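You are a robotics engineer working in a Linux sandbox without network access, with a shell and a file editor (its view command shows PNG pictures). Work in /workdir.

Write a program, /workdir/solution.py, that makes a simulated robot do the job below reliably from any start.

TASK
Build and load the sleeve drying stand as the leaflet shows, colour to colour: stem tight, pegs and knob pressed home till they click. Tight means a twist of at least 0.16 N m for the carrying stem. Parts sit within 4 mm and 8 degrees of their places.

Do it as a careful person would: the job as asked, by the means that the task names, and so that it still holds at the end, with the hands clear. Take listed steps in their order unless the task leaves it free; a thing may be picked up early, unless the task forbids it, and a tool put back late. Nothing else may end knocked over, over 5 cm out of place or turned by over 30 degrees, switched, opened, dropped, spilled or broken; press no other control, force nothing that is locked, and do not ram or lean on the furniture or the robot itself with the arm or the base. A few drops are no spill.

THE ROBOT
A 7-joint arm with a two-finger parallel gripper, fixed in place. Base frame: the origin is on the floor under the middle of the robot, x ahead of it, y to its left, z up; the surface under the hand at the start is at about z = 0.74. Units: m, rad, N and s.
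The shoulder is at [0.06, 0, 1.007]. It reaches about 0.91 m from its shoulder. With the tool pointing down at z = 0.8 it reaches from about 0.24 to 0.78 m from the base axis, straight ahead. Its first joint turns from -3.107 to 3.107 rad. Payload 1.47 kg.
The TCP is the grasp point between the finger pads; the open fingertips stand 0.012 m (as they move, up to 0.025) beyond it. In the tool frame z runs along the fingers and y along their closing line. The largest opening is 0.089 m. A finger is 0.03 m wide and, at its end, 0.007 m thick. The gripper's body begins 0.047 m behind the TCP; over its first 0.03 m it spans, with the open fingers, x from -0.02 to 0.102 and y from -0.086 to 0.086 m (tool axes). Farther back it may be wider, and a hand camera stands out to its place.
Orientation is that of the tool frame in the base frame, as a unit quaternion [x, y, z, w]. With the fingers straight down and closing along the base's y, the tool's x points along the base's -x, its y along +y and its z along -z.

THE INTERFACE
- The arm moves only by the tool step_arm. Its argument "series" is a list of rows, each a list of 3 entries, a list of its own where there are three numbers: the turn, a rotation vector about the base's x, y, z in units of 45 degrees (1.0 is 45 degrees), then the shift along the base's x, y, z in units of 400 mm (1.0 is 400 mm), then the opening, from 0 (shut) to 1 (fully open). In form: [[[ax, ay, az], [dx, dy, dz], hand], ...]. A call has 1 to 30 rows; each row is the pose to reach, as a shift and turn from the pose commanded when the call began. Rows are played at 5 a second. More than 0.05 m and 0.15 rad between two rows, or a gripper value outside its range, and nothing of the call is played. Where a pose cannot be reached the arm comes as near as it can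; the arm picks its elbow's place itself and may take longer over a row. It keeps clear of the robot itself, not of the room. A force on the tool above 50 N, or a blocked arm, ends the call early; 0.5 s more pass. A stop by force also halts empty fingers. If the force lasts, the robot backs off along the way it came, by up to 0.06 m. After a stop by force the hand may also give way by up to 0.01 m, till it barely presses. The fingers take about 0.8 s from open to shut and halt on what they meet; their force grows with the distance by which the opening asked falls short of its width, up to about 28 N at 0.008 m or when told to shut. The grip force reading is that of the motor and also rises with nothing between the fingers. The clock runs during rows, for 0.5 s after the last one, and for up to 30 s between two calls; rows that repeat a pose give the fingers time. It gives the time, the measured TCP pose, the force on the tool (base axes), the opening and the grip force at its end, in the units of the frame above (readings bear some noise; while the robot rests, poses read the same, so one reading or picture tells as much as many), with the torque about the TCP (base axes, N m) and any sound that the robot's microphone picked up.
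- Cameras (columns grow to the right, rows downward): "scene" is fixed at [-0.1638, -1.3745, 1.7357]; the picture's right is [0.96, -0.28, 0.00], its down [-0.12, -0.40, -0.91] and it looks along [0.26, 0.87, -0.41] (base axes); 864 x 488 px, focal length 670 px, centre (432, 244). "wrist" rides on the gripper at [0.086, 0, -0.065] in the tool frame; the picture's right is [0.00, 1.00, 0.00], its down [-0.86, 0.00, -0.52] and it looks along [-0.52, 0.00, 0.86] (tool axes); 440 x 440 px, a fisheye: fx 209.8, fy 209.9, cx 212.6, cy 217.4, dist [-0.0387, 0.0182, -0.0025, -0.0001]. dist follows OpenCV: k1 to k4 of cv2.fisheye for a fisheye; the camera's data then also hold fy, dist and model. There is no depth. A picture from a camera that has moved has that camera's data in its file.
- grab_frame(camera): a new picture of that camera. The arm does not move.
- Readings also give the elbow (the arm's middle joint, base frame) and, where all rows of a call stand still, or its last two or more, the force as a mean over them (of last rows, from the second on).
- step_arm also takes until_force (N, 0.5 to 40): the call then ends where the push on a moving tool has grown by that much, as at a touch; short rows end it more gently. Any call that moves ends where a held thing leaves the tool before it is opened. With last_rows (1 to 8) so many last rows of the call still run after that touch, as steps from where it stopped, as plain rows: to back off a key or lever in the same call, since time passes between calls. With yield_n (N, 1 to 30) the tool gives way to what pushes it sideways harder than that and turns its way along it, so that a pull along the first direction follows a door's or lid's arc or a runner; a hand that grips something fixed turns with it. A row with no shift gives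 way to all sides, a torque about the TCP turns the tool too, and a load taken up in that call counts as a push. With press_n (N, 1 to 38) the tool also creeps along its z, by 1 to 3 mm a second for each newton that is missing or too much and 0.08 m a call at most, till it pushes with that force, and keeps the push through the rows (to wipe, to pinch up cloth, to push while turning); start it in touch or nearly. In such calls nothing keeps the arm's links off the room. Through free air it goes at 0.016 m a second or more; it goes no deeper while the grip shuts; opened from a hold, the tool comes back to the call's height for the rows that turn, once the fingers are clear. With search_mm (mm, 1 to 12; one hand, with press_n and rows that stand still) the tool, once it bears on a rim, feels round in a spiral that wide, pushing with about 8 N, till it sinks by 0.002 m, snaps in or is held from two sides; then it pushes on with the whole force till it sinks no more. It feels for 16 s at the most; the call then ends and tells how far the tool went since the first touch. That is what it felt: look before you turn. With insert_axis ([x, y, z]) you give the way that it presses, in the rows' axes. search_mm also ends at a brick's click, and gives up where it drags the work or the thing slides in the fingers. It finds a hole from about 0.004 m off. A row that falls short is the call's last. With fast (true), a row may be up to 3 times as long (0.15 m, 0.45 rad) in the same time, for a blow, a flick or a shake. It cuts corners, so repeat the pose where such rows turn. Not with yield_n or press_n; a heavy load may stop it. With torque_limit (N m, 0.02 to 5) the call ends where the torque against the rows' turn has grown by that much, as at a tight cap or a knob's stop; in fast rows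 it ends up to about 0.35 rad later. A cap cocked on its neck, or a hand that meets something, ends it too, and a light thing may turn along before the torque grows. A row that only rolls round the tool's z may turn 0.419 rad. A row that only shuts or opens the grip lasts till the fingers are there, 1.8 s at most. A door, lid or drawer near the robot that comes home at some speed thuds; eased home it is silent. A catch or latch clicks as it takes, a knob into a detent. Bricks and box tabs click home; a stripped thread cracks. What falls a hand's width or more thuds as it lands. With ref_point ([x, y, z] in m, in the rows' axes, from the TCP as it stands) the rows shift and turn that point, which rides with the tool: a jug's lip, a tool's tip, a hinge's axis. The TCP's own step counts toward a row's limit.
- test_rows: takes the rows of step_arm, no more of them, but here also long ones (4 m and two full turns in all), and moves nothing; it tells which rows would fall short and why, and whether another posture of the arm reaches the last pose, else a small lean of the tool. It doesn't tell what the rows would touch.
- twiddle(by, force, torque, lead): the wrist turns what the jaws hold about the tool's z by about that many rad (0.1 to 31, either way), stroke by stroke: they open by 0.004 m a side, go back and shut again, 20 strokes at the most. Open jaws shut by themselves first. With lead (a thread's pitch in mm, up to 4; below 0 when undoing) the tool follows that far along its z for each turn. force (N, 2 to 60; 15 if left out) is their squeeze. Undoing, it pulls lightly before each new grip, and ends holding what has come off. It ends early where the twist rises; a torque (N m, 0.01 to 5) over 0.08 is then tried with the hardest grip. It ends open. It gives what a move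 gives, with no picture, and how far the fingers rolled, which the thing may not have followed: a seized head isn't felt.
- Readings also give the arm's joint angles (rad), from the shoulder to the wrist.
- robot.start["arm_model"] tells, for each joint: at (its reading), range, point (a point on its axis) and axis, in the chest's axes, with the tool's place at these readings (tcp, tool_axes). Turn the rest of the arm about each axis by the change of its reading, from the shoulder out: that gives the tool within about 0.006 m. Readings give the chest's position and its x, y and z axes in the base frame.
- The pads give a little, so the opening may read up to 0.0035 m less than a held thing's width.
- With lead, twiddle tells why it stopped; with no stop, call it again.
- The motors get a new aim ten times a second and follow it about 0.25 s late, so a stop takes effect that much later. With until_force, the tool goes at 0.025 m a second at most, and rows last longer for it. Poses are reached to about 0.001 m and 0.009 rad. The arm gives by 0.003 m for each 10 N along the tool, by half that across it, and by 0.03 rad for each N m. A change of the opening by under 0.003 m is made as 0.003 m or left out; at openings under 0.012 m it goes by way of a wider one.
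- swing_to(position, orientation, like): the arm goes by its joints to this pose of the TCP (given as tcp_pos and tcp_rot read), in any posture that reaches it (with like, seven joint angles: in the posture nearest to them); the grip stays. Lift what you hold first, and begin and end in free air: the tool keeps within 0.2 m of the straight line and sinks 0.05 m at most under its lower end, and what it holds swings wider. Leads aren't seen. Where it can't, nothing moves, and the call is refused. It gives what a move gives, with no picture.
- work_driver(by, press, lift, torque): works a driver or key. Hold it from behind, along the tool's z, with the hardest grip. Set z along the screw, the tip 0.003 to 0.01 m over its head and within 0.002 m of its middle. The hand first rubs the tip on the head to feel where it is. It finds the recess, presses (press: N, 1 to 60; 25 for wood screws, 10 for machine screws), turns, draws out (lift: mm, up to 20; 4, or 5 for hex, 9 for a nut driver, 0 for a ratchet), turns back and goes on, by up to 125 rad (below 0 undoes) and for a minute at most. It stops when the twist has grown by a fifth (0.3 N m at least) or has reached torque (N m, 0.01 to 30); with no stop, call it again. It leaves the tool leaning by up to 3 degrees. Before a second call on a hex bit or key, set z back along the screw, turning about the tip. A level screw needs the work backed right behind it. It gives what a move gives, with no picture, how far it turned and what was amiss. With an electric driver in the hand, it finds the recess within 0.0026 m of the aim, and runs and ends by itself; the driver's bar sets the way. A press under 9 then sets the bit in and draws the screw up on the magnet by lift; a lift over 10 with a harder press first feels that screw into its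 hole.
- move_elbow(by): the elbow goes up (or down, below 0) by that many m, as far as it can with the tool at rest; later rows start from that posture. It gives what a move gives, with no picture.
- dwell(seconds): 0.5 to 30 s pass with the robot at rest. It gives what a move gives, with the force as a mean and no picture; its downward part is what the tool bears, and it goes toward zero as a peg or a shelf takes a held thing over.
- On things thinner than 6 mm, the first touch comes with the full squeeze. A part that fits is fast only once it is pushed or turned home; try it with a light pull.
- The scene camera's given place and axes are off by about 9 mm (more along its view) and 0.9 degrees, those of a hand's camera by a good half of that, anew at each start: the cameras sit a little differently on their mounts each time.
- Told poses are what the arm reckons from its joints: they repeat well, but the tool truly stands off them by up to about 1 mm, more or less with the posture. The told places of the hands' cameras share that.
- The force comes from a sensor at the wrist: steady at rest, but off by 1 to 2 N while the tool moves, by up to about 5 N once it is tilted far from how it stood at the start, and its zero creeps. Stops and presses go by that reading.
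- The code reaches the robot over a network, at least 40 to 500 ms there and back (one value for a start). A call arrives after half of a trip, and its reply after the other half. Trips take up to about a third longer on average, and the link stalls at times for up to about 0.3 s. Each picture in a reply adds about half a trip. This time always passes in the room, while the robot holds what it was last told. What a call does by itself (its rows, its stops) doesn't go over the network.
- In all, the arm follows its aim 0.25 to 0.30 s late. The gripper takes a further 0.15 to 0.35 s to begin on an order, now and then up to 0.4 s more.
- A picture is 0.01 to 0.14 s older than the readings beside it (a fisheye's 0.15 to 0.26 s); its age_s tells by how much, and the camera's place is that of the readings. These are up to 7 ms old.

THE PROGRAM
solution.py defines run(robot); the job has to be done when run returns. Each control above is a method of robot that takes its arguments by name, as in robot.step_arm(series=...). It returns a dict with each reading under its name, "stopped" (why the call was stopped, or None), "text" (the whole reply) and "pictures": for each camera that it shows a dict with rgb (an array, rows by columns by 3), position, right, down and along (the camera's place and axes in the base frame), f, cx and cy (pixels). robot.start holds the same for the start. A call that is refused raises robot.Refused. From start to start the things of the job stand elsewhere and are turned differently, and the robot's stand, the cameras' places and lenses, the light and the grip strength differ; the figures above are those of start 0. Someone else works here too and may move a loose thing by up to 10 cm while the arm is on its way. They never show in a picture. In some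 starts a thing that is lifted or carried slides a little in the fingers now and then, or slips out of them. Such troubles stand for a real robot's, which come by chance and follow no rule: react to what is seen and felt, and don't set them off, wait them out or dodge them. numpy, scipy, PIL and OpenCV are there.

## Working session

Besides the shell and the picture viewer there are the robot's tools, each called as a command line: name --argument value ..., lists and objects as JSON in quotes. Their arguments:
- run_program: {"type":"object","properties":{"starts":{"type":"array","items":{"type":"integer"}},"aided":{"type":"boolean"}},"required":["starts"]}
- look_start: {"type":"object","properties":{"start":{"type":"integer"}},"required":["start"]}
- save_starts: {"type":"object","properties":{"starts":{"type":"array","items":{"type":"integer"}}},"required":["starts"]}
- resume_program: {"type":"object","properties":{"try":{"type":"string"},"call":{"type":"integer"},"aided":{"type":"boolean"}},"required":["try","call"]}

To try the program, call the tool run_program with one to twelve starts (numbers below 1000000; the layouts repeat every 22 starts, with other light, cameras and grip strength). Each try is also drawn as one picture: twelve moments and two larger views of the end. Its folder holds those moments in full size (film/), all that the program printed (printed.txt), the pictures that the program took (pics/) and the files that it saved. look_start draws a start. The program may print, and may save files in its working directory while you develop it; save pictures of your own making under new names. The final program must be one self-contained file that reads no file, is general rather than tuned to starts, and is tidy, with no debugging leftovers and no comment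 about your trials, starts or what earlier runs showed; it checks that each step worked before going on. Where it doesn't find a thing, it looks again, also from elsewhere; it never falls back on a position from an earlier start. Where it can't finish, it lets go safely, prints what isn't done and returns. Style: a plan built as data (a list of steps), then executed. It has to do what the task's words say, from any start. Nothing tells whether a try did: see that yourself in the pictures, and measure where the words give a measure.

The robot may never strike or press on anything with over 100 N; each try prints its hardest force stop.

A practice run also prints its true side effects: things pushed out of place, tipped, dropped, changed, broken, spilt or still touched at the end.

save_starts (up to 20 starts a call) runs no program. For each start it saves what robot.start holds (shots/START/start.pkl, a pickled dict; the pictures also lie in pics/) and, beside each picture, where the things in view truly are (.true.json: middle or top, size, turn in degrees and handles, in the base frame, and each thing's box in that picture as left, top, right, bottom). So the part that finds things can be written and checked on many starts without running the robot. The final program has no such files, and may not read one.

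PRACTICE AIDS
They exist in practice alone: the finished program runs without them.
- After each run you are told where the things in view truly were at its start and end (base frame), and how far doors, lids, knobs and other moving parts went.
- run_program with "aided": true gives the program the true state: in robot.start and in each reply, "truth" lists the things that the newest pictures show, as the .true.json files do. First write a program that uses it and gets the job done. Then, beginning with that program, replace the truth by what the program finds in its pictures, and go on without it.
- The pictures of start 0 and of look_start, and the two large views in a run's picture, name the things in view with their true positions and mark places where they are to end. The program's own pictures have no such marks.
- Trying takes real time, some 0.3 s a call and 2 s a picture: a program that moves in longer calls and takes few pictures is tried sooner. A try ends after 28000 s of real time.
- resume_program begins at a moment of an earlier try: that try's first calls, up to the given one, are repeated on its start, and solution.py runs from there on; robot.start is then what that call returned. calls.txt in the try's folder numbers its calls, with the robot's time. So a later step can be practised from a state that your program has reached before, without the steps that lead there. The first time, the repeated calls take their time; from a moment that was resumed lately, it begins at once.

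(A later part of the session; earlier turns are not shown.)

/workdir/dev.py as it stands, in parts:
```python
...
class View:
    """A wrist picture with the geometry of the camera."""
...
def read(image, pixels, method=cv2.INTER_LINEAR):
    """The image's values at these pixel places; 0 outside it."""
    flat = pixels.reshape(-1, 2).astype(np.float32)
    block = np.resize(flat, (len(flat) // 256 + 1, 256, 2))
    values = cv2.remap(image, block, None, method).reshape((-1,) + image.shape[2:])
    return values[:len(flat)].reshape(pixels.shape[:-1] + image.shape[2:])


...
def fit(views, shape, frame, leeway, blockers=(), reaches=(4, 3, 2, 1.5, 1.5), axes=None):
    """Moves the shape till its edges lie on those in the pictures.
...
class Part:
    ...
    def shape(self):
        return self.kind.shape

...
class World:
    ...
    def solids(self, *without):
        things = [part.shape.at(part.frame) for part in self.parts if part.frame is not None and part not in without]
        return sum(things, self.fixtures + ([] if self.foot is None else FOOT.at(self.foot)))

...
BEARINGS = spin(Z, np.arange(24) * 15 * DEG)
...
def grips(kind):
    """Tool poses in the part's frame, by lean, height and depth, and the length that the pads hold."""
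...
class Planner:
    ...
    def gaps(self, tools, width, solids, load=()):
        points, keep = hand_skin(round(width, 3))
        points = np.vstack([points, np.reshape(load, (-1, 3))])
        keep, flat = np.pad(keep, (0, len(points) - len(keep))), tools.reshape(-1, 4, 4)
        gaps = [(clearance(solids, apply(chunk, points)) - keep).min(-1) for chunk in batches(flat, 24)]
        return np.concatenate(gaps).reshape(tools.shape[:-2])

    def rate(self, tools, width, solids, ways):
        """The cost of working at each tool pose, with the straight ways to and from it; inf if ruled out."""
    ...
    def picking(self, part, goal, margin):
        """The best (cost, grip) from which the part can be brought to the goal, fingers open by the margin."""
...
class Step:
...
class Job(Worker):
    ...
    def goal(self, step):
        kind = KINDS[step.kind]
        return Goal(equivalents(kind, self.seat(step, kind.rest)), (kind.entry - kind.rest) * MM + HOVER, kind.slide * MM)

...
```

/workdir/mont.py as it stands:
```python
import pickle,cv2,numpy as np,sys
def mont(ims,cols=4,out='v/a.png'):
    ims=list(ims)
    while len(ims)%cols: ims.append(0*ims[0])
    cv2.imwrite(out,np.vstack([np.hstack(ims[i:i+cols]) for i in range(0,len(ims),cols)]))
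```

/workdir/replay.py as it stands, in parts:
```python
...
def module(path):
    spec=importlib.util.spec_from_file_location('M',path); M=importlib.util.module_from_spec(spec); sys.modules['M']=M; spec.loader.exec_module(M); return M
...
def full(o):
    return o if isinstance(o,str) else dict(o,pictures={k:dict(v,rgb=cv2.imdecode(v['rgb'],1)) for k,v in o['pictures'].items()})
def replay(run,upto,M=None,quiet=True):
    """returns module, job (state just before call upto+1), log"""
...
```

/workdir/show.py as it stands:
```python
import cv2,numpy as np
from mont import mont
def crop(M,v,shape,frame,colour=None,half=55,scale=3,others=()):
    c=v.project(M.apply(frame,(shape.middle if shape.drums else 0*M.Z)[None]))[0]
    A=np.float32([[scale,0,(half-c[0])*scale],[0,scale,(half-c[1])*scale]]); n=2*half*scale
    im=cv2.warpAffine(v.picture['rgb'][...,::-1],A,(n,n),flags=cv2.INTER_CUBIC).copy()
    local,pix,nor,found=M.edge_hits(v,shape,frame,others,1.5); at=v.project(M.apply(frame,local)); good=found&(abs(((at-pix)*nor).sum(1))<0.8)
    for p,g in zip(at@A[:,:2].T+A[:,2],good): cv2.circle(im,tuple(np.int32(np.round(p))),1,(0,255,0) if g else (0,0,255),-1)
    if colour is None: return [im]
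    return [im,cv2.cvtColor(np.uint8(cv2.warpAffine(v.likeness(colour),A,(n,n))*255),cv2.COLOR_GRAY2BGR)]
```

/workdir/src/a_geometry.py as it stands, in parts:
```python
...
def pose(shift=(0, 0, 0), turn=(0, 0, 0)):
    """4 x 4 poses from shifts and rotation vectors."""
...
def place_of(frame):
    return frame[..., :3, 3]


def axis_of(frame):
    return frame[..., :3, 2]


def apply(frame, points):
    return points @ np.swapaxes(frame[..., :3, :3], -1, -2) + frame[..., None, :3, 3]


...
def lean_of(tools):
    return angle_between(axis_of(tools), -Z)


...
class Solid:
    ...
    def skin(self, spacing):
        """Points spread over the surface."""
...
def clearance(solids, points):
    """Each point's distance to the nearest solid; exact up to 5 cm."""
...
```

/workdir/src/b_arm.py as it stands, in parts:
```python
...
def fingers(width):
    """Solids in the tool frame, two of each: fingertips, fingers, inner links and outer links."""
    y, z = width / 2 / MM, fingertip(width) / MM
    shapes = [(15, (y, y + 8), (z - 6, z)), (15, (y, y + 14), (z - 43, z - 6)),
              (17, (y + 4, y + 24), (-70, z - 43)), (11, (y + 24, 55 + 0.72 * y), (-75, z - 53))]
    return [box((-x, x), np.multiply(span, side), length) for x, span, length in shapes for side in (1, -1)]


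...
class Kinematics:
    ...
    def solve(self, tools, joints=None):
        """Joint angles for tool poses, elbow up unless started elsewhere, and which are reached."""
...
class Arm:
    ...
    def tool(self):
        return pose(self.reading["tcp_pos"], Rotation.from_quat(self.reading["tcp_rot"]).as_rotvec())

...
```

```bash
cd /workdir; sort -n v/mem.txt | tail -1; tail -qn1 runs/018_*/notes.txt | tr '\n' ' '; cat > nt.sh <<'E'
# usage: nt.sh run [from] [to]  : condensed notes
awk -v a=${2:-0} -v b=${3:-99999} '{if ($1+0>0) n=$1+0; if (n>=a && n<=b) print}' runs/$1/notes.txt | sed 's/, /,/g; s/  */ /g' | cut -c1-${W:-150}
E
cat > ev.sh <<'E'
# unusual events only
for r in "$@"; do echo "== $r"; grep -vE "^ *[0-9]+ +(bench|grip|pick|held|slid|foot|post|hole|put|push|seated\?|done|twiddle)" $r/notes.txt | sed 's/, /,/g; s/  */ /g' | cut -c1-${W:-130} | head -${N:-14}; done
E
echo; sh nt.sh 018_start19 39 200 | head -50; sh nt.sh 018_start15 39 | grep -E "foot|push|put|search|seated|:" | head -70
```

```text
2035
cpu 51 s, 275 MB cpu 59 s, 267 MB cpu 51 s, 267 MB cpu 62 s, 265 MB cpu 40 s, 270 MB cpu 93 s, 275 MB cpu 52 s, 277 MB cpu 56 s, 269 MB cpu 257 s, 265 MB cpu 72 s, 276 MB 
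 39 bench [550.4,220.1,749.2] []
 39 grip plate cost 3.3 margin 0.006 leans 29.9 30.0
 45 pick plate sure 0.77 [0.02,-0.38,0.21]
 48 held 26.9 [-0.02,0.06,0.46] [-0.2,-0.6,0.6]
 53 slid [0.42,0.67,-0.54] [-0.03,0.23,-0.13] T[1,0,-2] t0
 53 foot 0.85 24 [0.65,-0.0,0.0]
 56 put plate h 32.7 depth 32 gap 0 [0.15,-0.39] T[0,0,-2] t1
 57 search 3 h 1.3 [-3.0,-1.4] None
 62 seated? plate sure 0.74 [-0.2,-0.5,1.5] [0.3,-0.1,6.1] T[0,0,-2] t0
 75 seated? plate sure 0.67 [-0.1,-0.2,2.1] [0.2,-0.4,6.0] T[0,0,-2] t0
plate: the plate is not on its seat
 89 search plate sure 0.45
 141 search plate sure 0.45
plate: the plate was not found
plate: the plate was not found
 53 foot 0.00 0 [0.0,0.0,0.0]
 57 put plate h 1.6 depth 32 gap 0 [0.4,-0.21] T[0,1,-1] t0
 62 seated? plate sure 0.76 [0.1,-0.5,1.9] [-0.05,0.6,0.09] T[0,1,-2] t0
 76 foot 0.66 142 [0.18,0.17,0.0]
 80 put stem h 0.0 depth 7 gap 0 [1.1,-1.1] T[-1,1,0] t0
 88 seated? stem sure 0.55 [-0.05,-0.73,0.15] [-0.15,0.19,0.0] T[0,1,0] t0
 101 foot 0.59 154 [-0.04,-0.41,0.0]
 104 put knob h 7.6 depth 9 gap 0 [0.08,-0.05] T[0,1,0] t0
 105 search 3 h 2.0 [-1.1,-0.9] stopped in row 5: it sank and bears again,or is held from t
 106 push 26 True [-0.4,0.6,-1.5]
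 111 seated? knob sure 0.87 [-0.12,-0.4,0.22] [0.06,0.36,0.0] T[0,0,0] t0
 124 foot 0.68 154 [-0.54,-0.52,0.0]
 128 put peg h 10.1 depth 17 gap 0 [-0.05,0.3] T[0,1,0] t0
 129 search 2 h -0.6 [1.3,0.4] stopped in row 5: it sank and bears again,or is held from t
 130 push 26 True [-1.4,-1.2,-1.5]
 135 seated? peg sure 0.97 [1.0,0.02,-0.39] [0.21,-0.15,0.0] T[-1,0,1] t0
 148 foot 0.62 148 [-0.41,-0.42,0.0]
 152 put peg h 10.0 depth 17 gap 0 [0.39,0.54] T[1,1,1] t0
 153 search 2 h -0.8 [0.31,0.18] stopped in row 5: it sank and bears again,or is held from t
 154 push 26 True [-0.6,-0.5,-1.1]
 159 seated? peg sure 0.97 [0.66,-0.69,-0.42] [-0.01,-0.25,0.0] T[0,1,1] t0
 175 foot 0.65 132 [0.2,-0.69,0.0]
 179 put peg h 9.7 depth 17 gap 0 [0.22,0.36] T[0,0,1] t0
 180 search 2 h -1.0 [0.81,0.43] None
 181 push 26 True [-1.2,-0.4,-7.4]
 187 seated? peg sure 0.96 [-2.9,0.2,0.0] [0.08,0.07,-0.0] T[0,0,1] t0
 200 foot 0.50 112 [0.07,0.77,0.0]
 204 put peg h 10.3 depth 17 gap 0 [-0.54,-0.82] T[0,1,0] t0
 205 search 2 h -0.4 [-0.9,-1.5] stopped in row 5: it sank and bears again,or is held from t
 206 push 26 True [-0.1,0.3,-1.6]
 211 seated? peg sure 0.96 [-0.0,1.6,-0.3] [0.75,-0.06,0.0] T[-1,-1,1] t0
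 225 foot 0.42 172 [-2.1,-0.3,0.0]
 229 put collar h 40.3 depth 96 gap 40 [0.12,0.61] T[0,0,0] t2
 234 seated? yellow collar sure 0.95 [-2.2,1.1,-0.0] [-0.78,0.11,-0.0] T[-1,1,1] t0
 249 foot 0.50 128 [-0.87,0.8,0.0]
 252 put collar h 94.2 depth 96 gap 50 [0.35,-0.13] T[-1,0,0] t0
 253 search 3 h 25.8 [-0.02,-0.66] stopped in row 5: it sank and bears again,or is held from t
 258 seated? green collar sure 0.92 [-0.1,1.3,-0.6] [-0.77,-0.41,-0.0] T[-1,1,1] t0
 273 foot 0.41 134 [-0.3,0.04,0.0]
 276 put collar h 96.3 depth 96 gap 50 [0.23,0.02] T[1,0,0] t0
 277 search 3 h 89.8 [-0.95,0.16] stopped in row 5: it sank and bears again,or is held from t
 278 search 2 h 88.8 [0.0,0.85] None
 283 foot 0.45 134 [-1.4,-0.0,0.0]
 287 put collar h 89.1 depth 96 gap 50 [-0.3,0.64] T[0,1,1] t20
 288 search 4 h 96.2 [-2.4,-0.7] stopped in row 5: it sank and bears again,or is held from t
collar at the pink mark: the pink collar cannot be put on in this grip
 307 search pink collar sure 0.88 [558.7,227.2,780.5] [0.01,-0.01,1.0] T[0,0,1] t0
 321 search pink collar sure 0.91 [559.1,227.2,780.3] [-0.02,-0.0,1.0] T[0,0,1] t0
collar at the pink mark: no way was found to take hold of the pink collar
collar at the pink mark: no way was found to take hold of the pink collar
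 333 search blue collar sure 0.91 [384.3,445.1,749.0] [0.22,-0.0,-0.98] T[0,0,1] t15
 348 foot 0.46 140 [-0.29,0.39,0.0]
 352 put collar h 39.9 depth 96 gap 40 [-0.06,-0.2] T[0,-2,1] t1
 357 seated? blue collar sure 0.87 [-0.72,-0.74,-0.68] [0.93,0.01,-0.0] T[0,0,1] t0
collar at the pink mark: no way was found to take hold of the pink collar
collar at the pink mark: no way was found to take hold of the pink collar
collar at the pink mark: no way was found to take hold of the pink collar
collar at the pink mark: no way was found to take hold of the pink collar
collar at the pink mark: no way was found to take hold of the pink collar
collar at the pink mark: no way was found to take hold of the pink collar
Not done: collar at the pink mark,sleeve at the yellow mark,sleeve at the green mark,sleeve at the pink mark,sleeve at the blue mark
```

```bash
cd /workdir; N=16 sh ev.sh runs/018_start16 runs/018_start6 runs/018_start4 runs/018_start13 runs/018_start0 runs/018_start3 runs/018_start11 runs/018_start20; grep -h " push " runs/018_*/notes.txt | awk '{print $3,$4,$7}' | tr -d ']' | tr '\n' ';'
```

```text
== runs/018_start16
 210 search 2 h -0.2 [0.4,-1.1] stopped in row 5: it sank and bears again,or is held from t
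 234 search 3 h 25.6 [0.75,-0.96] stopped in row 5: it sank and bears again,or is held from t
collar at the green mark: no way was found to take hold of the green collar
collar at the green mark: no way was found to take hold of the green collar
collar at the green mark: no way was found to take hold of the green collar
collar at the green mark: no way was found to take hold of the green collar
collar at the green mark: no way was found to take hold of the green collar
collar at the green mark: no way was found to take hold of the green collar
collar at the green mark: no way was found to take hold of the green collar
collar at the green mark: no way was found to take hold of the green collar
collar at the green mark: no way was found to take hold of the green collar
Not done: collar at the green mark,sleeve at the yellow mark,sleeve at the green mark,sleeve at the pink mark,sleeve at the blue m
cpu 40 s,270 MB
== runs/018_start6
 86 search 3 h 1.2 [0.4,-1.5] None
 111 search 3 h 2.6 [-0.52,0.05] stopped in row 5: it sank and bears again,or is held from t
 207 search 2 h -2.0 [1.2,1.0] None
 233 search 3 h 25.0 [-1.3,-1.6] None
 260 search 3 h 23.0 [-4.1,0.1] stopped in row 5: it sank and bears again,or is held from t
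collar at the green mark: the green collar is not on its seat
 294 search green collar sure 0.77 [581.2,160.0,783.1] [-0.4,-0.13,-0.91] T[1,0,-2] t0
 308 search green collar sure 0.88 [581.0,160.6,780.8] [-0.03,0.02,-1.0] T[1,-1,0] t0
 323 set down green sleeve [402.1,350.8,799.4]
 337 search green sleeve sure 0.92 [402.5,351.9,799.0] [0.0,0.0,1.0] T[-1,0,0] t0
 349 search green sleeve sure 0.86 [402.3,351.7,798.8] [0.0,0.0,1.0] T[0,0,0] t0
 367 set down blue sleeve [401.3,130.8,798.5]
 382 search blue sleeve sure 0.95 [401.6,130.8,799.2] [0.0,0.0,1.0] T[0,-1,0] t0
 394 search blue sleeve sure 0.85 [401.5,130.5,798.7] [0.0,0.0,1.0] T[1,-1,0] t0
collar at the green mark: no way was found to take hold of the green collar
collar at the green mark: no way was found to take hold of the green collar
== runs/018_start4
 59 search 2 h 0.8 [0.76,-0.19] stopped in row 5: it sank and bears again,or is held from t
 156 search 2 h -1.1 [1.0,0.26] stopped in row 5: it sank and bears again,or is held from t
 182 search 2 h -1.3 [1.3,1.3] None
 210 search 2 h -0.8 [1.1,0.6] None
collar at the yellow mark: the yellow collar is not on its seat
 268 search yellow collar sure 0.79 [631.7,228.3,780.7] [0.06,-0.02,-1.0] T[0,0,0] t0
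 280 search yellow collar sure 0.87 [631.9,228.2,781.2] [0.02,0.0,-1.0] T[0,0,0] t0
 297 set down pink collar [451.5,161.3,753.6]
 312 search pink collar sure 0.87 [452.1,161.2,753.2] [0.0,0.0,1.0] T[0,0,1] t0
 324 search pink collar sure 0.83 [452.1,161.0,753.3] [0.0,0.0,1.0] T[0,0,1] t0
collar at the yellow mark: no way was found to take hold of the yellow collar
collar at the yellow mark: no way was found to take hold of the yellow collar
 336 search green collar sure 0.76 [396.5,509.5,751.7] [-0.38,0.0,0.93] T[-1,-1,0] t25
 354 search 3 h 27.2 [-2.6,-0.8] stopped in row 5: it sank and bears again,or is held from t
 378 search 3 h 25.0 [-3.7,1.8] stopped in row 5: it sank and bears again,or is held from t
 402 search 3 h 24.7 [-3.5,-1.0] stopped in row 5: it sank and bears again,or is held from t
== runs/018_start13
 106 search 3 h 1.6 [-1.2,0.2] stopped in row 5: it sank and bears again,or is held from t
 139 search 2 h -1.0 [-0.12,0.01] stopped in row 5: it sank and bears again,or is held from t
 259 search 3 h 24.6 [-0.21,0.41] stopped in row 5: it sank and bears again,or is held from t
 299 search blue collar sure 0.84 [292.5,353.1,750.6] [-0.33,0.01,0.94] T[-1,0,0] t21
 317 search 3 h 24.9 [1.7,1.8] stopped in row 5: it sank and bears again,or is held from t
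 406 search blue sleeve sure 0.80 [522.3,-134.0,798.5] [-0.01,-0.01,1.0] T[1,0,1] t1
The stand is built and loaded.
cpu 51 s,267 MB
== runs/018_start0
 178 search 2 h -1.0 [-0.2,-0.01] stopped in row 5: it sank and bears again,or is held from t
 203 search 2 h -0.5 [0.11,-0.62] stopped in row 5: it sank and bears again,or is held from t
 250 search 3 h 25.6 [-0.3,-3.3] None
 291 search blue collar sure 0.83 [388.7,488.9,749.8] [0.29,-0.01,-0.96] T[-1,0,0] t18
 374 search pink sleeve sure 0.84 [501.0,-207.1,799.6] [0.08,-0.04,1.0] T[0,0,0] t5
 411 search blue sleeve sure 0.71 [791.2,8.1,785.6] [0.77,-0.06,0.64] T[0,0,0] t50
The stand is built and loaded.
cpu 51 s,275 MB
== runs/018_start3
 [call 55 heard thud]
plate: the plate left the fingers
 70 search plate sure 0.85 [558.2,341.0,759.4] [0.0,-0.0,1.0] T[0,0,0] t0
 82 search plate sure 0.81 [558.3,340.9,759.8] [-0.0,-0.0,1.0] T[0,0,-1] t0
plate: the plate left the fingers
 108 search plate sure 0.73 [537.9,160.3,781.3] [0.01,0.08,1.0] T[0,0,-1] t4
 120 search plate sure 0.73 [537.8,159.7,780.9] [0.0,0.07,1.0] T[0,0,-1] t4
 138 search 3 h -0.7 [-2.0,-0.7] stopped in row 5: it sank and bears again,or is held from t
 282 search 2 h -0.4 [0.4,-1.1] stopped in row 5: it sank and bears again,or is held from t
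 324 search green collar sure 0.91 [351.4,480.0,750.4] [0.0,0.31,0.95] T[0,0,1] t18
 389 search 3 h 26.0 [-1.3,-0.6] stopped in row 5: it sank and bears again,or is held from t
 430 search green sleeve sure 0.69 [690.7,-37.1,785.6] [0.77,0.0,0.64] T[0,0,0] t51
 450 search 3 h 61.4 [-1.7,1.2] stopped in row 5: it sank and bears again,or is held from t
 474 search 3 h 6.0 [-1.2,0.1] None
The stand is built and loaded.
cpu 56 s,269 MB
== runs/018_start11
 89 search 3 h -0.6 [0.3,-2.2] stopped in row 5: it sank and bears again,or is held from t
 115 search 3 h 1.8 [-0.24,0.7] stopped in row 5: it sank and bears again,or is held from t
 139 search 2 h -1.3 [0.89,-0.77] stopped in row 5: it sank and bears again,or is held from t
collar at the yellow mark: the yellow collar is not where it was
 242 search yellow collar sure 0.86 [468.1,442.4,754.3] [0.0,0.0,1.0] T[0,0,0] t0
 254 search yellow collar sure 0.89 [468.0,442.4,754.1] [0.0,0.0,1.0] T[0,0,0] t0
 273 search 3 h 24.4 [0.21,0.72] None
 292 search green collar sure 0.82 [395.6,600.3,752.7] [-0.37,0.03,0.93] T[-1,0,-1] t25
 310 search 3 h 24.0 [-2.4,-1.5] None
 357 search 3 h 24.8 [-0.45,0.06] stopped in row 5: it sank and bears again,or is held from t
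 375 search yellow sleeve sure 0.50
 389 search yellow sleeve sure 0.66 [731.7,-259.1,755.1] [0.08,-0.99,0.1] T[0,-1,4] t90
 401 search yellow sleeve sure 0.62 [731.7,-258.7,758.8] [-0.07,1.0,-0.02] T[0,-1,0] t90
sleeve at the yellow mark: swing_to was refused: it found no way there; nothing moved
 419 set down yellow sleeve [448.4,170.8,797.4]
 435 search yellow sleeve sure 0.74 [448.7,170.5,799.3] [0.0,0.0,1.0] T[0,0,0] t180
== runs/018_start20
 116 search 3 h 2.0 [-0.24,0.57] stopped in row 5: it sank and bears again,or is held from t
 189 search 2 h -0.9 [0.85,-0.33] stopped in row 5: it sank and bears again,or is held from t
 215 search 2 h -1.1 [0.24,0.26] stopped in row 5: it sank and bears again,or is held from t
 256 search green collar sure 0.95 [468.8,530.4,750.0] [-0.0,0.3,0.96] T[0,0,1] t19
 276 search 3 h 24.1 [-0.3,1.8] stopped in row 5: it sank and bears again,or is held from t
 318 search blue collar sure 0.86 [391.1,496.4,750.4] [-0.32,0.01,0.95] T[0,0,1] t20
 336 search 3 h 24.9 [1.5,1.2] stopped in row 5: it sank and bears again,or is held from t
 425 search blue sleeve sure 0.73 [797.6,-12.3,780.7] [-0.86,-0.0,-0.51] T[0,-1,0] t60
The stand is built and loaded.
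cpu 52 s,277 MB
26 True -1.3;26 True -1.1;26 True -1.3;26 True -1.3;26 True -1.2;26 True -2.4;26 True -0.9;26 True -1.5;26 True -1.3;26 True -1.0;26 False -0.1;36 True -1.3;26 True -1.2;26 True -1.0;26 True -1.4;26 True -1.2;26 True -1.5;26 True -1.5;26 True -1.1;26 True -7.4;26 True -1.6;26 False 0.0;36 True -1.0;26 True -1.1;26 True -1.3;26 True -1.5;26 True -1.5;26 True -1.2;26 True -1.4;26 True -1.4;26 True -1.4;26 True -1.4;26 True -1.5;26 True -1.5;26 True -1.4;26 True -1.3;26 True -1.1;26 True -1.1;26 True -1.4;26 True -1.5;26 True -8.1;26 True -9.6;26 True -2.0;26 True -1.3;26 True -1.6;26 True -1.1;26 True -10.4;
```

```bash
cd /workdir; cat > solution.py <<'E'
import numpy as np
def run(robot):
    def show(tag,o):
        t=robot.grab_frame(camera='wrist').get('truth') or []
        print(tag,o['time'],o['tcp_pos'],o['contact_force'],o.get('heard'),str(o['stopped'])[:70],[(x['centre'],x.get('turn')) for x in t if 'foot' in x['name']])
    def rows(n,g=0,dz=0): return [[[0,0,0],[0,0,dz*(k+1)/n/0.4],g] for k in range(n)]
    def regrip():
        o=robot.step_arm(series=rows(4,0.25)); 
        dz=z0-o['tcp_pos'][2]; d=np.array(p0)-o['tcp_pos']
        robot.step_arm(series=[[[0,0,0],(d/0.4).tolist(),0.25]]*2); robot.step_arm(series=rows(1,0)); robot.step_arm(series=rows(2,0))
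    o=robot.step_arm(series=rows(1)); show('begin',o); p0=o['tcp_pos']; z0=p0[2]
    for tag,kw in (('press+yield',dict(series=rows(12),press_n=26,yield_n=3,insert_axis=[0,0,-1])),
                   ('press18+yield',dict(series=rows(12),press_n=16,yield_n=2)),
                   ('search',dict(series=rows(5),press_n=26,search_mm=1,insert_axis=[0,0,-1])),
                   ('until+yield',dict(series=rows(12,0,-0.022),until_force=26,yield_n=3)),
                   ('press16',dict(series=rows(12),press_n=16)),
                   ('press26',dict(series=rows(12),press_n=26))):
        try: o=robot.step_arm(**kw); show(tag,o)
        except robot.Refused as e: print(tag,e)
        regrip()
E
cat > t_dbg.py <<'E'
from replay import *
import numpy as np
np.set_printoptions(suppress=True,precision=3,linewidth=200)
M,J,L=replay('runs/018_start16',286); W=J.world; P=J.planner
p=[q for q in W.parts if q.name=='green collar'][0]; print(p.middle,M.axis_of(p.frame))
options,held=M.grips(p.kind)
for lean in range(9,16):
    k=[i for i in range(options.shape[1])]
    tools=p.frame@M.BEARINGS[:,None]@options[lean][None]
    ok=(P.gaps(tools,0.05,W.solids(p)[:2])>0.0007)
    first=ok.argmax(1); t=tools[np.arange(24),first]
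    j,able=P.kinematics.solve(t); j2,a2=P.kinematics.solve(M.pose(-0.055*M.axis_of(t))@t,j); j3,a3=P.kinematics.solve(M.pose(0.04*M.Z)@t,j)
    print((lean-12)*15,held[lean][first[0]],able.sum(),(able&a2).sum(),(able&a2&a3).sum(),np.isfinite(P.rate(t,0.05,W.solids(p),[-0.055*M.axis_of(t),0.04*M.Z])).sum(),j[able][:,3].max(initial=0), P.gaps(t,0.05,W.solids(p)[2:]).max())
E
python3 t_dbg.py
```

```text
collar at the green mark: no way was found to take hold of the green collar
collar at the green mark: no way was found to take hold of the green collar
collar at the green mark: no way was found to take hold of the green collar
[0.512 0.603 0.755] [0. 0. 1.]
-45 10.0 10 10 10 0 1.6088566277867906 0.043000000000000003
-30 0.0 10 10 10 7 1.4979450495952646 0.043000000000000003
-15 5.5 6 6 6 6 1.0465969302204379 0.043000000000000003
0 9.5 0 0 0 0 0.0 0.043000000000000003
15 5.5 8 8 8 8 1.0905944041074007 0.043000000000000003
30 0.0 10 10 10 10 1.5003630779567843 0.043000000000000003
45 0.0 10 10 10 9 1.7081205244555853 0.043000000000000003
```

resume_program --try "runs/018_start15" --call 180 --aided true

```text
start 15: the program ran to its end; ended at 475 s after 38 calls; force stops 0; side effects: stand peg1 is still touched; picture: runs/019_start15/film.png
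truly, at the start (base frame, m): drain plate middle [0.654, 0.527, 0.759], turned -64.0 degrees; pink drip collar middle [0.614, 0.333, 0.754], turned 61.0 degrees; pink washed sleeve middle [0.697, -0.038, 0.799], turned 152.0 degrees; blue drip collar middle [0.384, 0.445, 0.75], turned 91.0 degrees; blue washed sleeve middle [0.615, -0.027, 0.8], turned 8.0 degrees; yellow drip collar middle [0.406, 0.241, 0.754], turned 115.0 degrees; yellow washed sleeve middle [0.539, -0.172, 0.799], turned -120.0 degrees; green drip collar middle [0.492, 0.436, 0.754], turned 170.0 degrees; green washed sleeve middle [0.469, -0.015, 0.799], turned -69.0 degrees; carrying stem middle [0.685, -0.17, 0.807], turned -90.0 degrees; red knob middle [0.418, 0.057, 0.764], turned 147.0 degrees; drying peg middle [0.545, 0.515, 0.806], turned -90.0 degrees; drying peg middle [0.545, 0.457, 0.806], turned -90.0 degrees; drying peg middle [0.545, 0.399, 0.806], turned -90.0 degrees; drying peg middle [0.545, 0.341, 0.806], turned -90.0 degrees; drying stand work board middle [0.57, 0.17, 0.754], turned -90.0 degrees
truly, at the end (base frame, m): drain plate middle [0.6, 0.171, 0.781], turned -89.0 degrees; pink drip collar middle [0.614, 0.333, 0.754], turned 61.0 degrees; pink washed sleeve middle [0.697, -0.038, 0.799], turned 152.0 degrees; blue drip collar middle [0.384, 0.445, 0.75], turned 91.0 degrees; blue washed sleeve middle [0.615, -0.027, 0.8], turned 8.0 degrees; yellow drip collar middle [0.406, 0.241, 0.754], turned 115.0 degrees; yellow washed sleeve middle [0.539, -0.172, 0.799], turned -120.0 degrees; green drip collar middle [0.492, 0.436, 0.754], turned 170.0 degrees; green washed sleeve middle [0.469, -0.015, 0.799], turned -69.0 degrees; carrying stem middle [0.6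, 0.17, 0.846], turned -56.0 degrees; red knob middle [0.6, 0.17, 0.907], turned -167.0 degrees; drying peg middle [0.545, 0.515, 0.806], turned -90.0 degrees; drying peg middle [0.563, 0.228, 0.815], turned 13.0 degrees; drying peg middle [0.636, 0.113, 0.815], turned -164.0 degrees; drying peg middle [0.635, 0.229, 0.815], turned -90.0 degrees; drying stand foot middle [0.6, 0.17, 0.776], turned -90.0 degrees
begin 407.0 [0.5643, 0.229, 0.8688] [-1.8, -2.4, 8.7] None None [([0.6, 0.17, 0.776], None)]
press+yield 410.2 [0.5654, 0.2296, 0.8672] [-3.4, -2.1, 25.4] snap None [([0.6, 0.17, 0.776], None)]
press18+yield 419.4 [0.5632, 0.2281, 0.8503] [-0.1, -1.1, 14.9] None None [([0.6, 0.17, 0.776], None)]
search 442.1 [0.563, 0.228, 0.8571] [0.8, -2.1, 8.4] None None [([0.599, 0.17, 0.776], None)]
until+yield 450.8 [0.5634, 0.2292, 0.8626] [-1.9, -1.4, 2.4] None stopped in row 12: the force on the tool changed by as much as was ask [([0.599, 0.17, 0.776], None)]
press16 459.1 [0.5642, 0.2291, 0.8687] [-7.4, -2.7, 16.2] None None [([0.599, 0.17, 0.776], None)]
press26 468.4 [0.5647, 0.2283, 0.8579] [-13.8, -6.4, 27.5] None None [([0.599, 0.17, 0.776], None)]
```

```bash
cd /workdir; cat > t_dbg.py <<'E'
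from replay import *
import numpy as np
np.set_printoptions(suppress=True,precision=3,linewidth=200)
M,J,L=replay('runs/018_start16',286); W=J.world; P=J.planner
p=[q for q in W.parts if q.name=='green collar'][0]; print(p.middle,M.place_of(p.frame),M.place_of(W.board))
rate=P.rate
def r2(t,w,s,ways):
    c=rate(t,w,s,ways); print('rate',len(t),len(ways),np.unique((M.lean_of(t)/M.DEG).round()),np.isfinite(c).sum()); return c
P.rate=r2
print(P.picking(p,J.goal(M.Step('collar','green')),0.006)[0])
options,held=M.grips(p.kind); print(held[13],held[14],held[15])
t=p.frame@options[13]
for w in (0.038,0.05): print([round(float(M.clearance(W.solids(p)[:2],M.apply(x,np.vstack([s.skin(0.016) for s in M.fingers(w)[:2]]))).min()*1000),1) for x in t])
E
python3 t_dbg.py | grep -v "^collar at"
```

```text
[0.512 0.603 0.755] [0.512 0.603 0.75 ] [0.421 0.221 0.75 ]
rate 24 2 [0.] 0
inf
[10.  10.  10.  10.  10.   9.5  8.5  8.   7.5  7.   6.5  5.5  4.5  2.5  0.5  0.   0. ] [10.  10.  10.  10.  10.  10.   9.   8.5  8.   7.5  6.5  5.5  4.5  2.   0.   0.   0. ] [10.  10.  10.  10.  10.  10.  10.   9.   8.5  8.   7.   5.5  4.5  1.5  0.   0.   0. ]
[-4.3, -4.3, -4.3, -2.8, -4.3, -3.8, -2.8, -2.3, -1.8, -1.4, -0.9, 0.1, 1.1, 3.0, 4.9, 6.8, 8.8]
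[-3.7, -3.8, -3.3, -3.7, -3.3, -2.4, -1.4, -0.9, -0.4, 0.1, 0.5, 1.5, 2.5, 4.4, 6.3, 8.3, 10.2]
```

```bash
cd /workdir; python3 - <<'E'
from replay import *
import glob,numpy as np
np.set_printoptions(suppress=True,precision=1)
seen=0
for run in sorted(glob.glob('runs/018_*')):
    L=rows(run); N=open(run+'/notes.txt').read().split('\n')
    for n,(name,kw,o) in enumerate(L):
        if 'search_mm' in kw and n<520:
            kind=[l for l in N if l.strip().startswith('%d   put'%(n-1))]
            if not kind or 'peg' in kind[0]: continue
            extra=[l for l in o['text'].split('\n') if 'touch' in l or 'search' in l]
            if not seen: print(extra, [k for k in o if k not in L[0][2]]); seen=1
            print(run[9:],n,kind[0].split()[2],kind[0].split()[4],'%.1fs'%(o['time']-L[n-1][2]['time']),(np.array(o['tcp_pos'])-L[n-1][2]['tcp_pos'])*1000,o['contact_force'],'S' if o['stopped'] else '')
print(rows('runs/018_start19')[57][2]['text'][-700:])
import json
print([t for t in L[40][2].get('truth',[]) if 'plate' in t['name']] or [t for t in L[0][2]['truth'] if 'plate' in t['name']])
E
```

```text
['the tool went since the first touch: [-0.0005, -0.0028, 0.0]'] ['mean force', "joints allow a turn about the tool's z of", 'the tool went since the first touch']
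start0 250 collar 94.0 21.6s [ -0.1  -3.3 -70.9] [-0.3, 2.5, 5.8] 
start11 89 stem 6.2 5.6s [ 0.5 -3.4 -7.6] [-0.2, -0.1, 1.0] S
start11 115 knob 7.5 3.3s [-0.5  0.4 -7.2] [-0.4, 0.9, 1.4] S
start11 273 collar 94.1 21.7s [ -0.4   0.5 -72.1] [4.5, 2.6, 7.3] 
start11 310 collar 94.6 22.0s [ -2.   -2.2 -72.5] [-0.6, 7.8, 6.1] 
start11 357 collar 94.9 7.6s [ -0.6  -0.1 -71.7] [-0.3, -0.8, 1.0] S
start13 106 knob 7.4 3.0s [-1.2 -0.1 -7.4] [0.0, 0.3, 1.2] S
start13 259 collar 94.7 7.9s [ -0.9   0.4 -71.9] [-0.5, 0.9, 0.4] S
start13 317 collar 93.2 14.1s [  0.3   1.2 -71.7] [-0.1, -0.6, 0.6] S
start15 105 knob 7.6 3.7s [-1.1 -1.  -7. ] [-0.5, 0.0, 0.9] S
start15 253 collar 94.2 7.4s [ -0.4  -0.7 -70.7] [-0.1, -0.3, 1.5] S
start15 277 collar 96.3 2.6s [-1.3  0.1 -6.7] [-0.8, 0.2, 1.3] S
start15 288 collar 89.1 7.5s [-2.5 -1.6 -0.3] [-2.0, 0.4, 1.8] S
start16 234 collar 95.2 7.2s [  0.6  -1.  -70.9] [-0.1, -0.3, 0.8] S
start19 57 plate 32.7 19.4s [ -3.2  -0.9 -30.7] [3.6, -0.1, -1.4] 
start20 116 knob 7.0 3.1s [-0.1  0.4 -7. ] [0.0, 0.7, 0.4] S
start20 276 collar 93.7 6.4s [ -0.1   0.8 -72.4] [0.0, 0.3, 1.5] S
start20 336 collar 93.8 12.7s [  0.6   0.5 -71.6] [-1.5, -0.3, 1.6] S
start3 138 plate 33.1 7.7s [ -2.5  -0.9 -32.7] [-0.1, -0.2, 1.9] S
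start3 389 collar 94.6 10.3s [ -2.1  -0.8 -70.5] [0.3, 0.5, 0.2] S
start3 450 sleeve 90.5 7.7s [ -1.8   0.9 -25.1] [1.0, 0.0, -1.9] S
start3 474 sleeve 84.7 9.0s [ -1.7  -0.3 -80.5] [0.1, 0.2, -0.5] 
start4 59 plate 21.2 4.3s [  0.   -0.3 -20.3] [-0.3, 0.1, 0.1] S
start4 354 collar 97.2 10.4s [ -3.   -0.3 -69.2] [0.3, -0.2, 1.1] S
start4 378 collar 95.8 12.9s [ -4.4   1.5 -71.5] [-0.3, 0.2, 1.2] S
start4 402 collar 96.0 10.5s [ -3.9  -0.6 -71.8] [0.2, -0.1, 0.8] S
start6 86 stem 4.6 17.7s [-0.5 -1.  -5.8] [6.1, 2.7, 3.6] 
start6 111 knob 6.7 7.9s [-1.2 -0.9 -6.4] [0.9, 0.2, 0.9] S
start6 233 collar 94.3 21.5s [ -1.2  -1.6 -71.5] [1.8, 1.6, 6.6] 
start6 260 collar 96.7 11.3s [ -4.2  -0.5 -73.5] [-0.7, -1.0, 1.8] S
start6 412 collar 96.5 5.7s [ -2.4   1.1 -11.5] [-1.8, -0.3, 1.0] S
start6 437 collar 96.4 10.7s [ -3.8  -1.9 -73.1] [-0.6, -0.7, 1.2] S
time: 136.1
tcp_pos: [0.5362, 0.2227, 0.8064]
tcp_rot: [0.955, -0.139, 0.26, 0.035]
contact_force: [3.6, -0.1, -1.4]
mean force: [-0.13, -1.54, 5.29]
ft_torque: [0.08, -0.14, 0.06]
grip_width: 0.026
grasp_force: 28.2
joint angles: [0.693, 0.314, -0.222, 2.26, -1.03, 0.344, 1.73]
elbow: [0.1749, 0.08, 1.27]
joints allow a turn about the tool's z of: [2.967, -4.887]
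the tool went since the first touch: [-0.0027, -0.0011, 0.0008]
chest position: [0.0001, -0.0001, 1.0072]
chest axes: [[1.0, 0.0, -0.0001], [0.0, 1.0, 0.0], [0.0001, 0.0, 1.0]]
[{'name': 'drain plate', 'centre': [0.642, 0.481, 0.759], 'size': [0.168, 0.112, 0.02], 'yaw': -90.0, 'tilt': 0, 'foot_top_z': [0.749, 0.769]}]
```

```bash
cd /workdir; cat > t_dbg.py <<'E'
from replay import *
from show import *
import numpy as np
M,J,L=replay('runs/018_start19',54,module('runs/018_start19/solution.py')); W=J.world
def V(n,J,L):
    o=L[n-1][2]; return M.View(full(L[n][2])['pictures']['wrist'],J.lens,M.pose(o['tcp_pos'],M.Rotation.from_quat(o['tcp_rot']).as_rotvec()),o['grip_width'])
v=V(53,J,L); ims=crop(M,v,M.PLATE,v.tool@J.in_hand,half=160,scale=2)
for n in (45,): 
    v=V(n,J,L); t=[t for t in L[n][2]['truth'] if 'plate' in t['name']][0]; print(t)
    f=M.pose(np.array(t['centre'])-[0,0,0.01],(t['yaw']+90)*M.DEG*M.Z)
    f2,a,c=M.fit([v],M.PLATE,f,(1,1,0,0,0,1)); print(a,c,(f2-f)[:3,3]*1000)
    ims+=crop(M,v,M.PLATE,f2,half=80,scale=4)
mont(ims,2)
E
python3 t_dbg.py
```

```text
{'name': 'drain plate', 'centre': [0.612, 0.586, 0.759], 'size': [0.168, 0.112, 0.02], 'yaw': 176.0, 'tilt': 0, 'foot_top_z': [0.749, 0.769]}
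0.73224043715847 180 [ 0.73249623 -0.45226774  0.        ]
```

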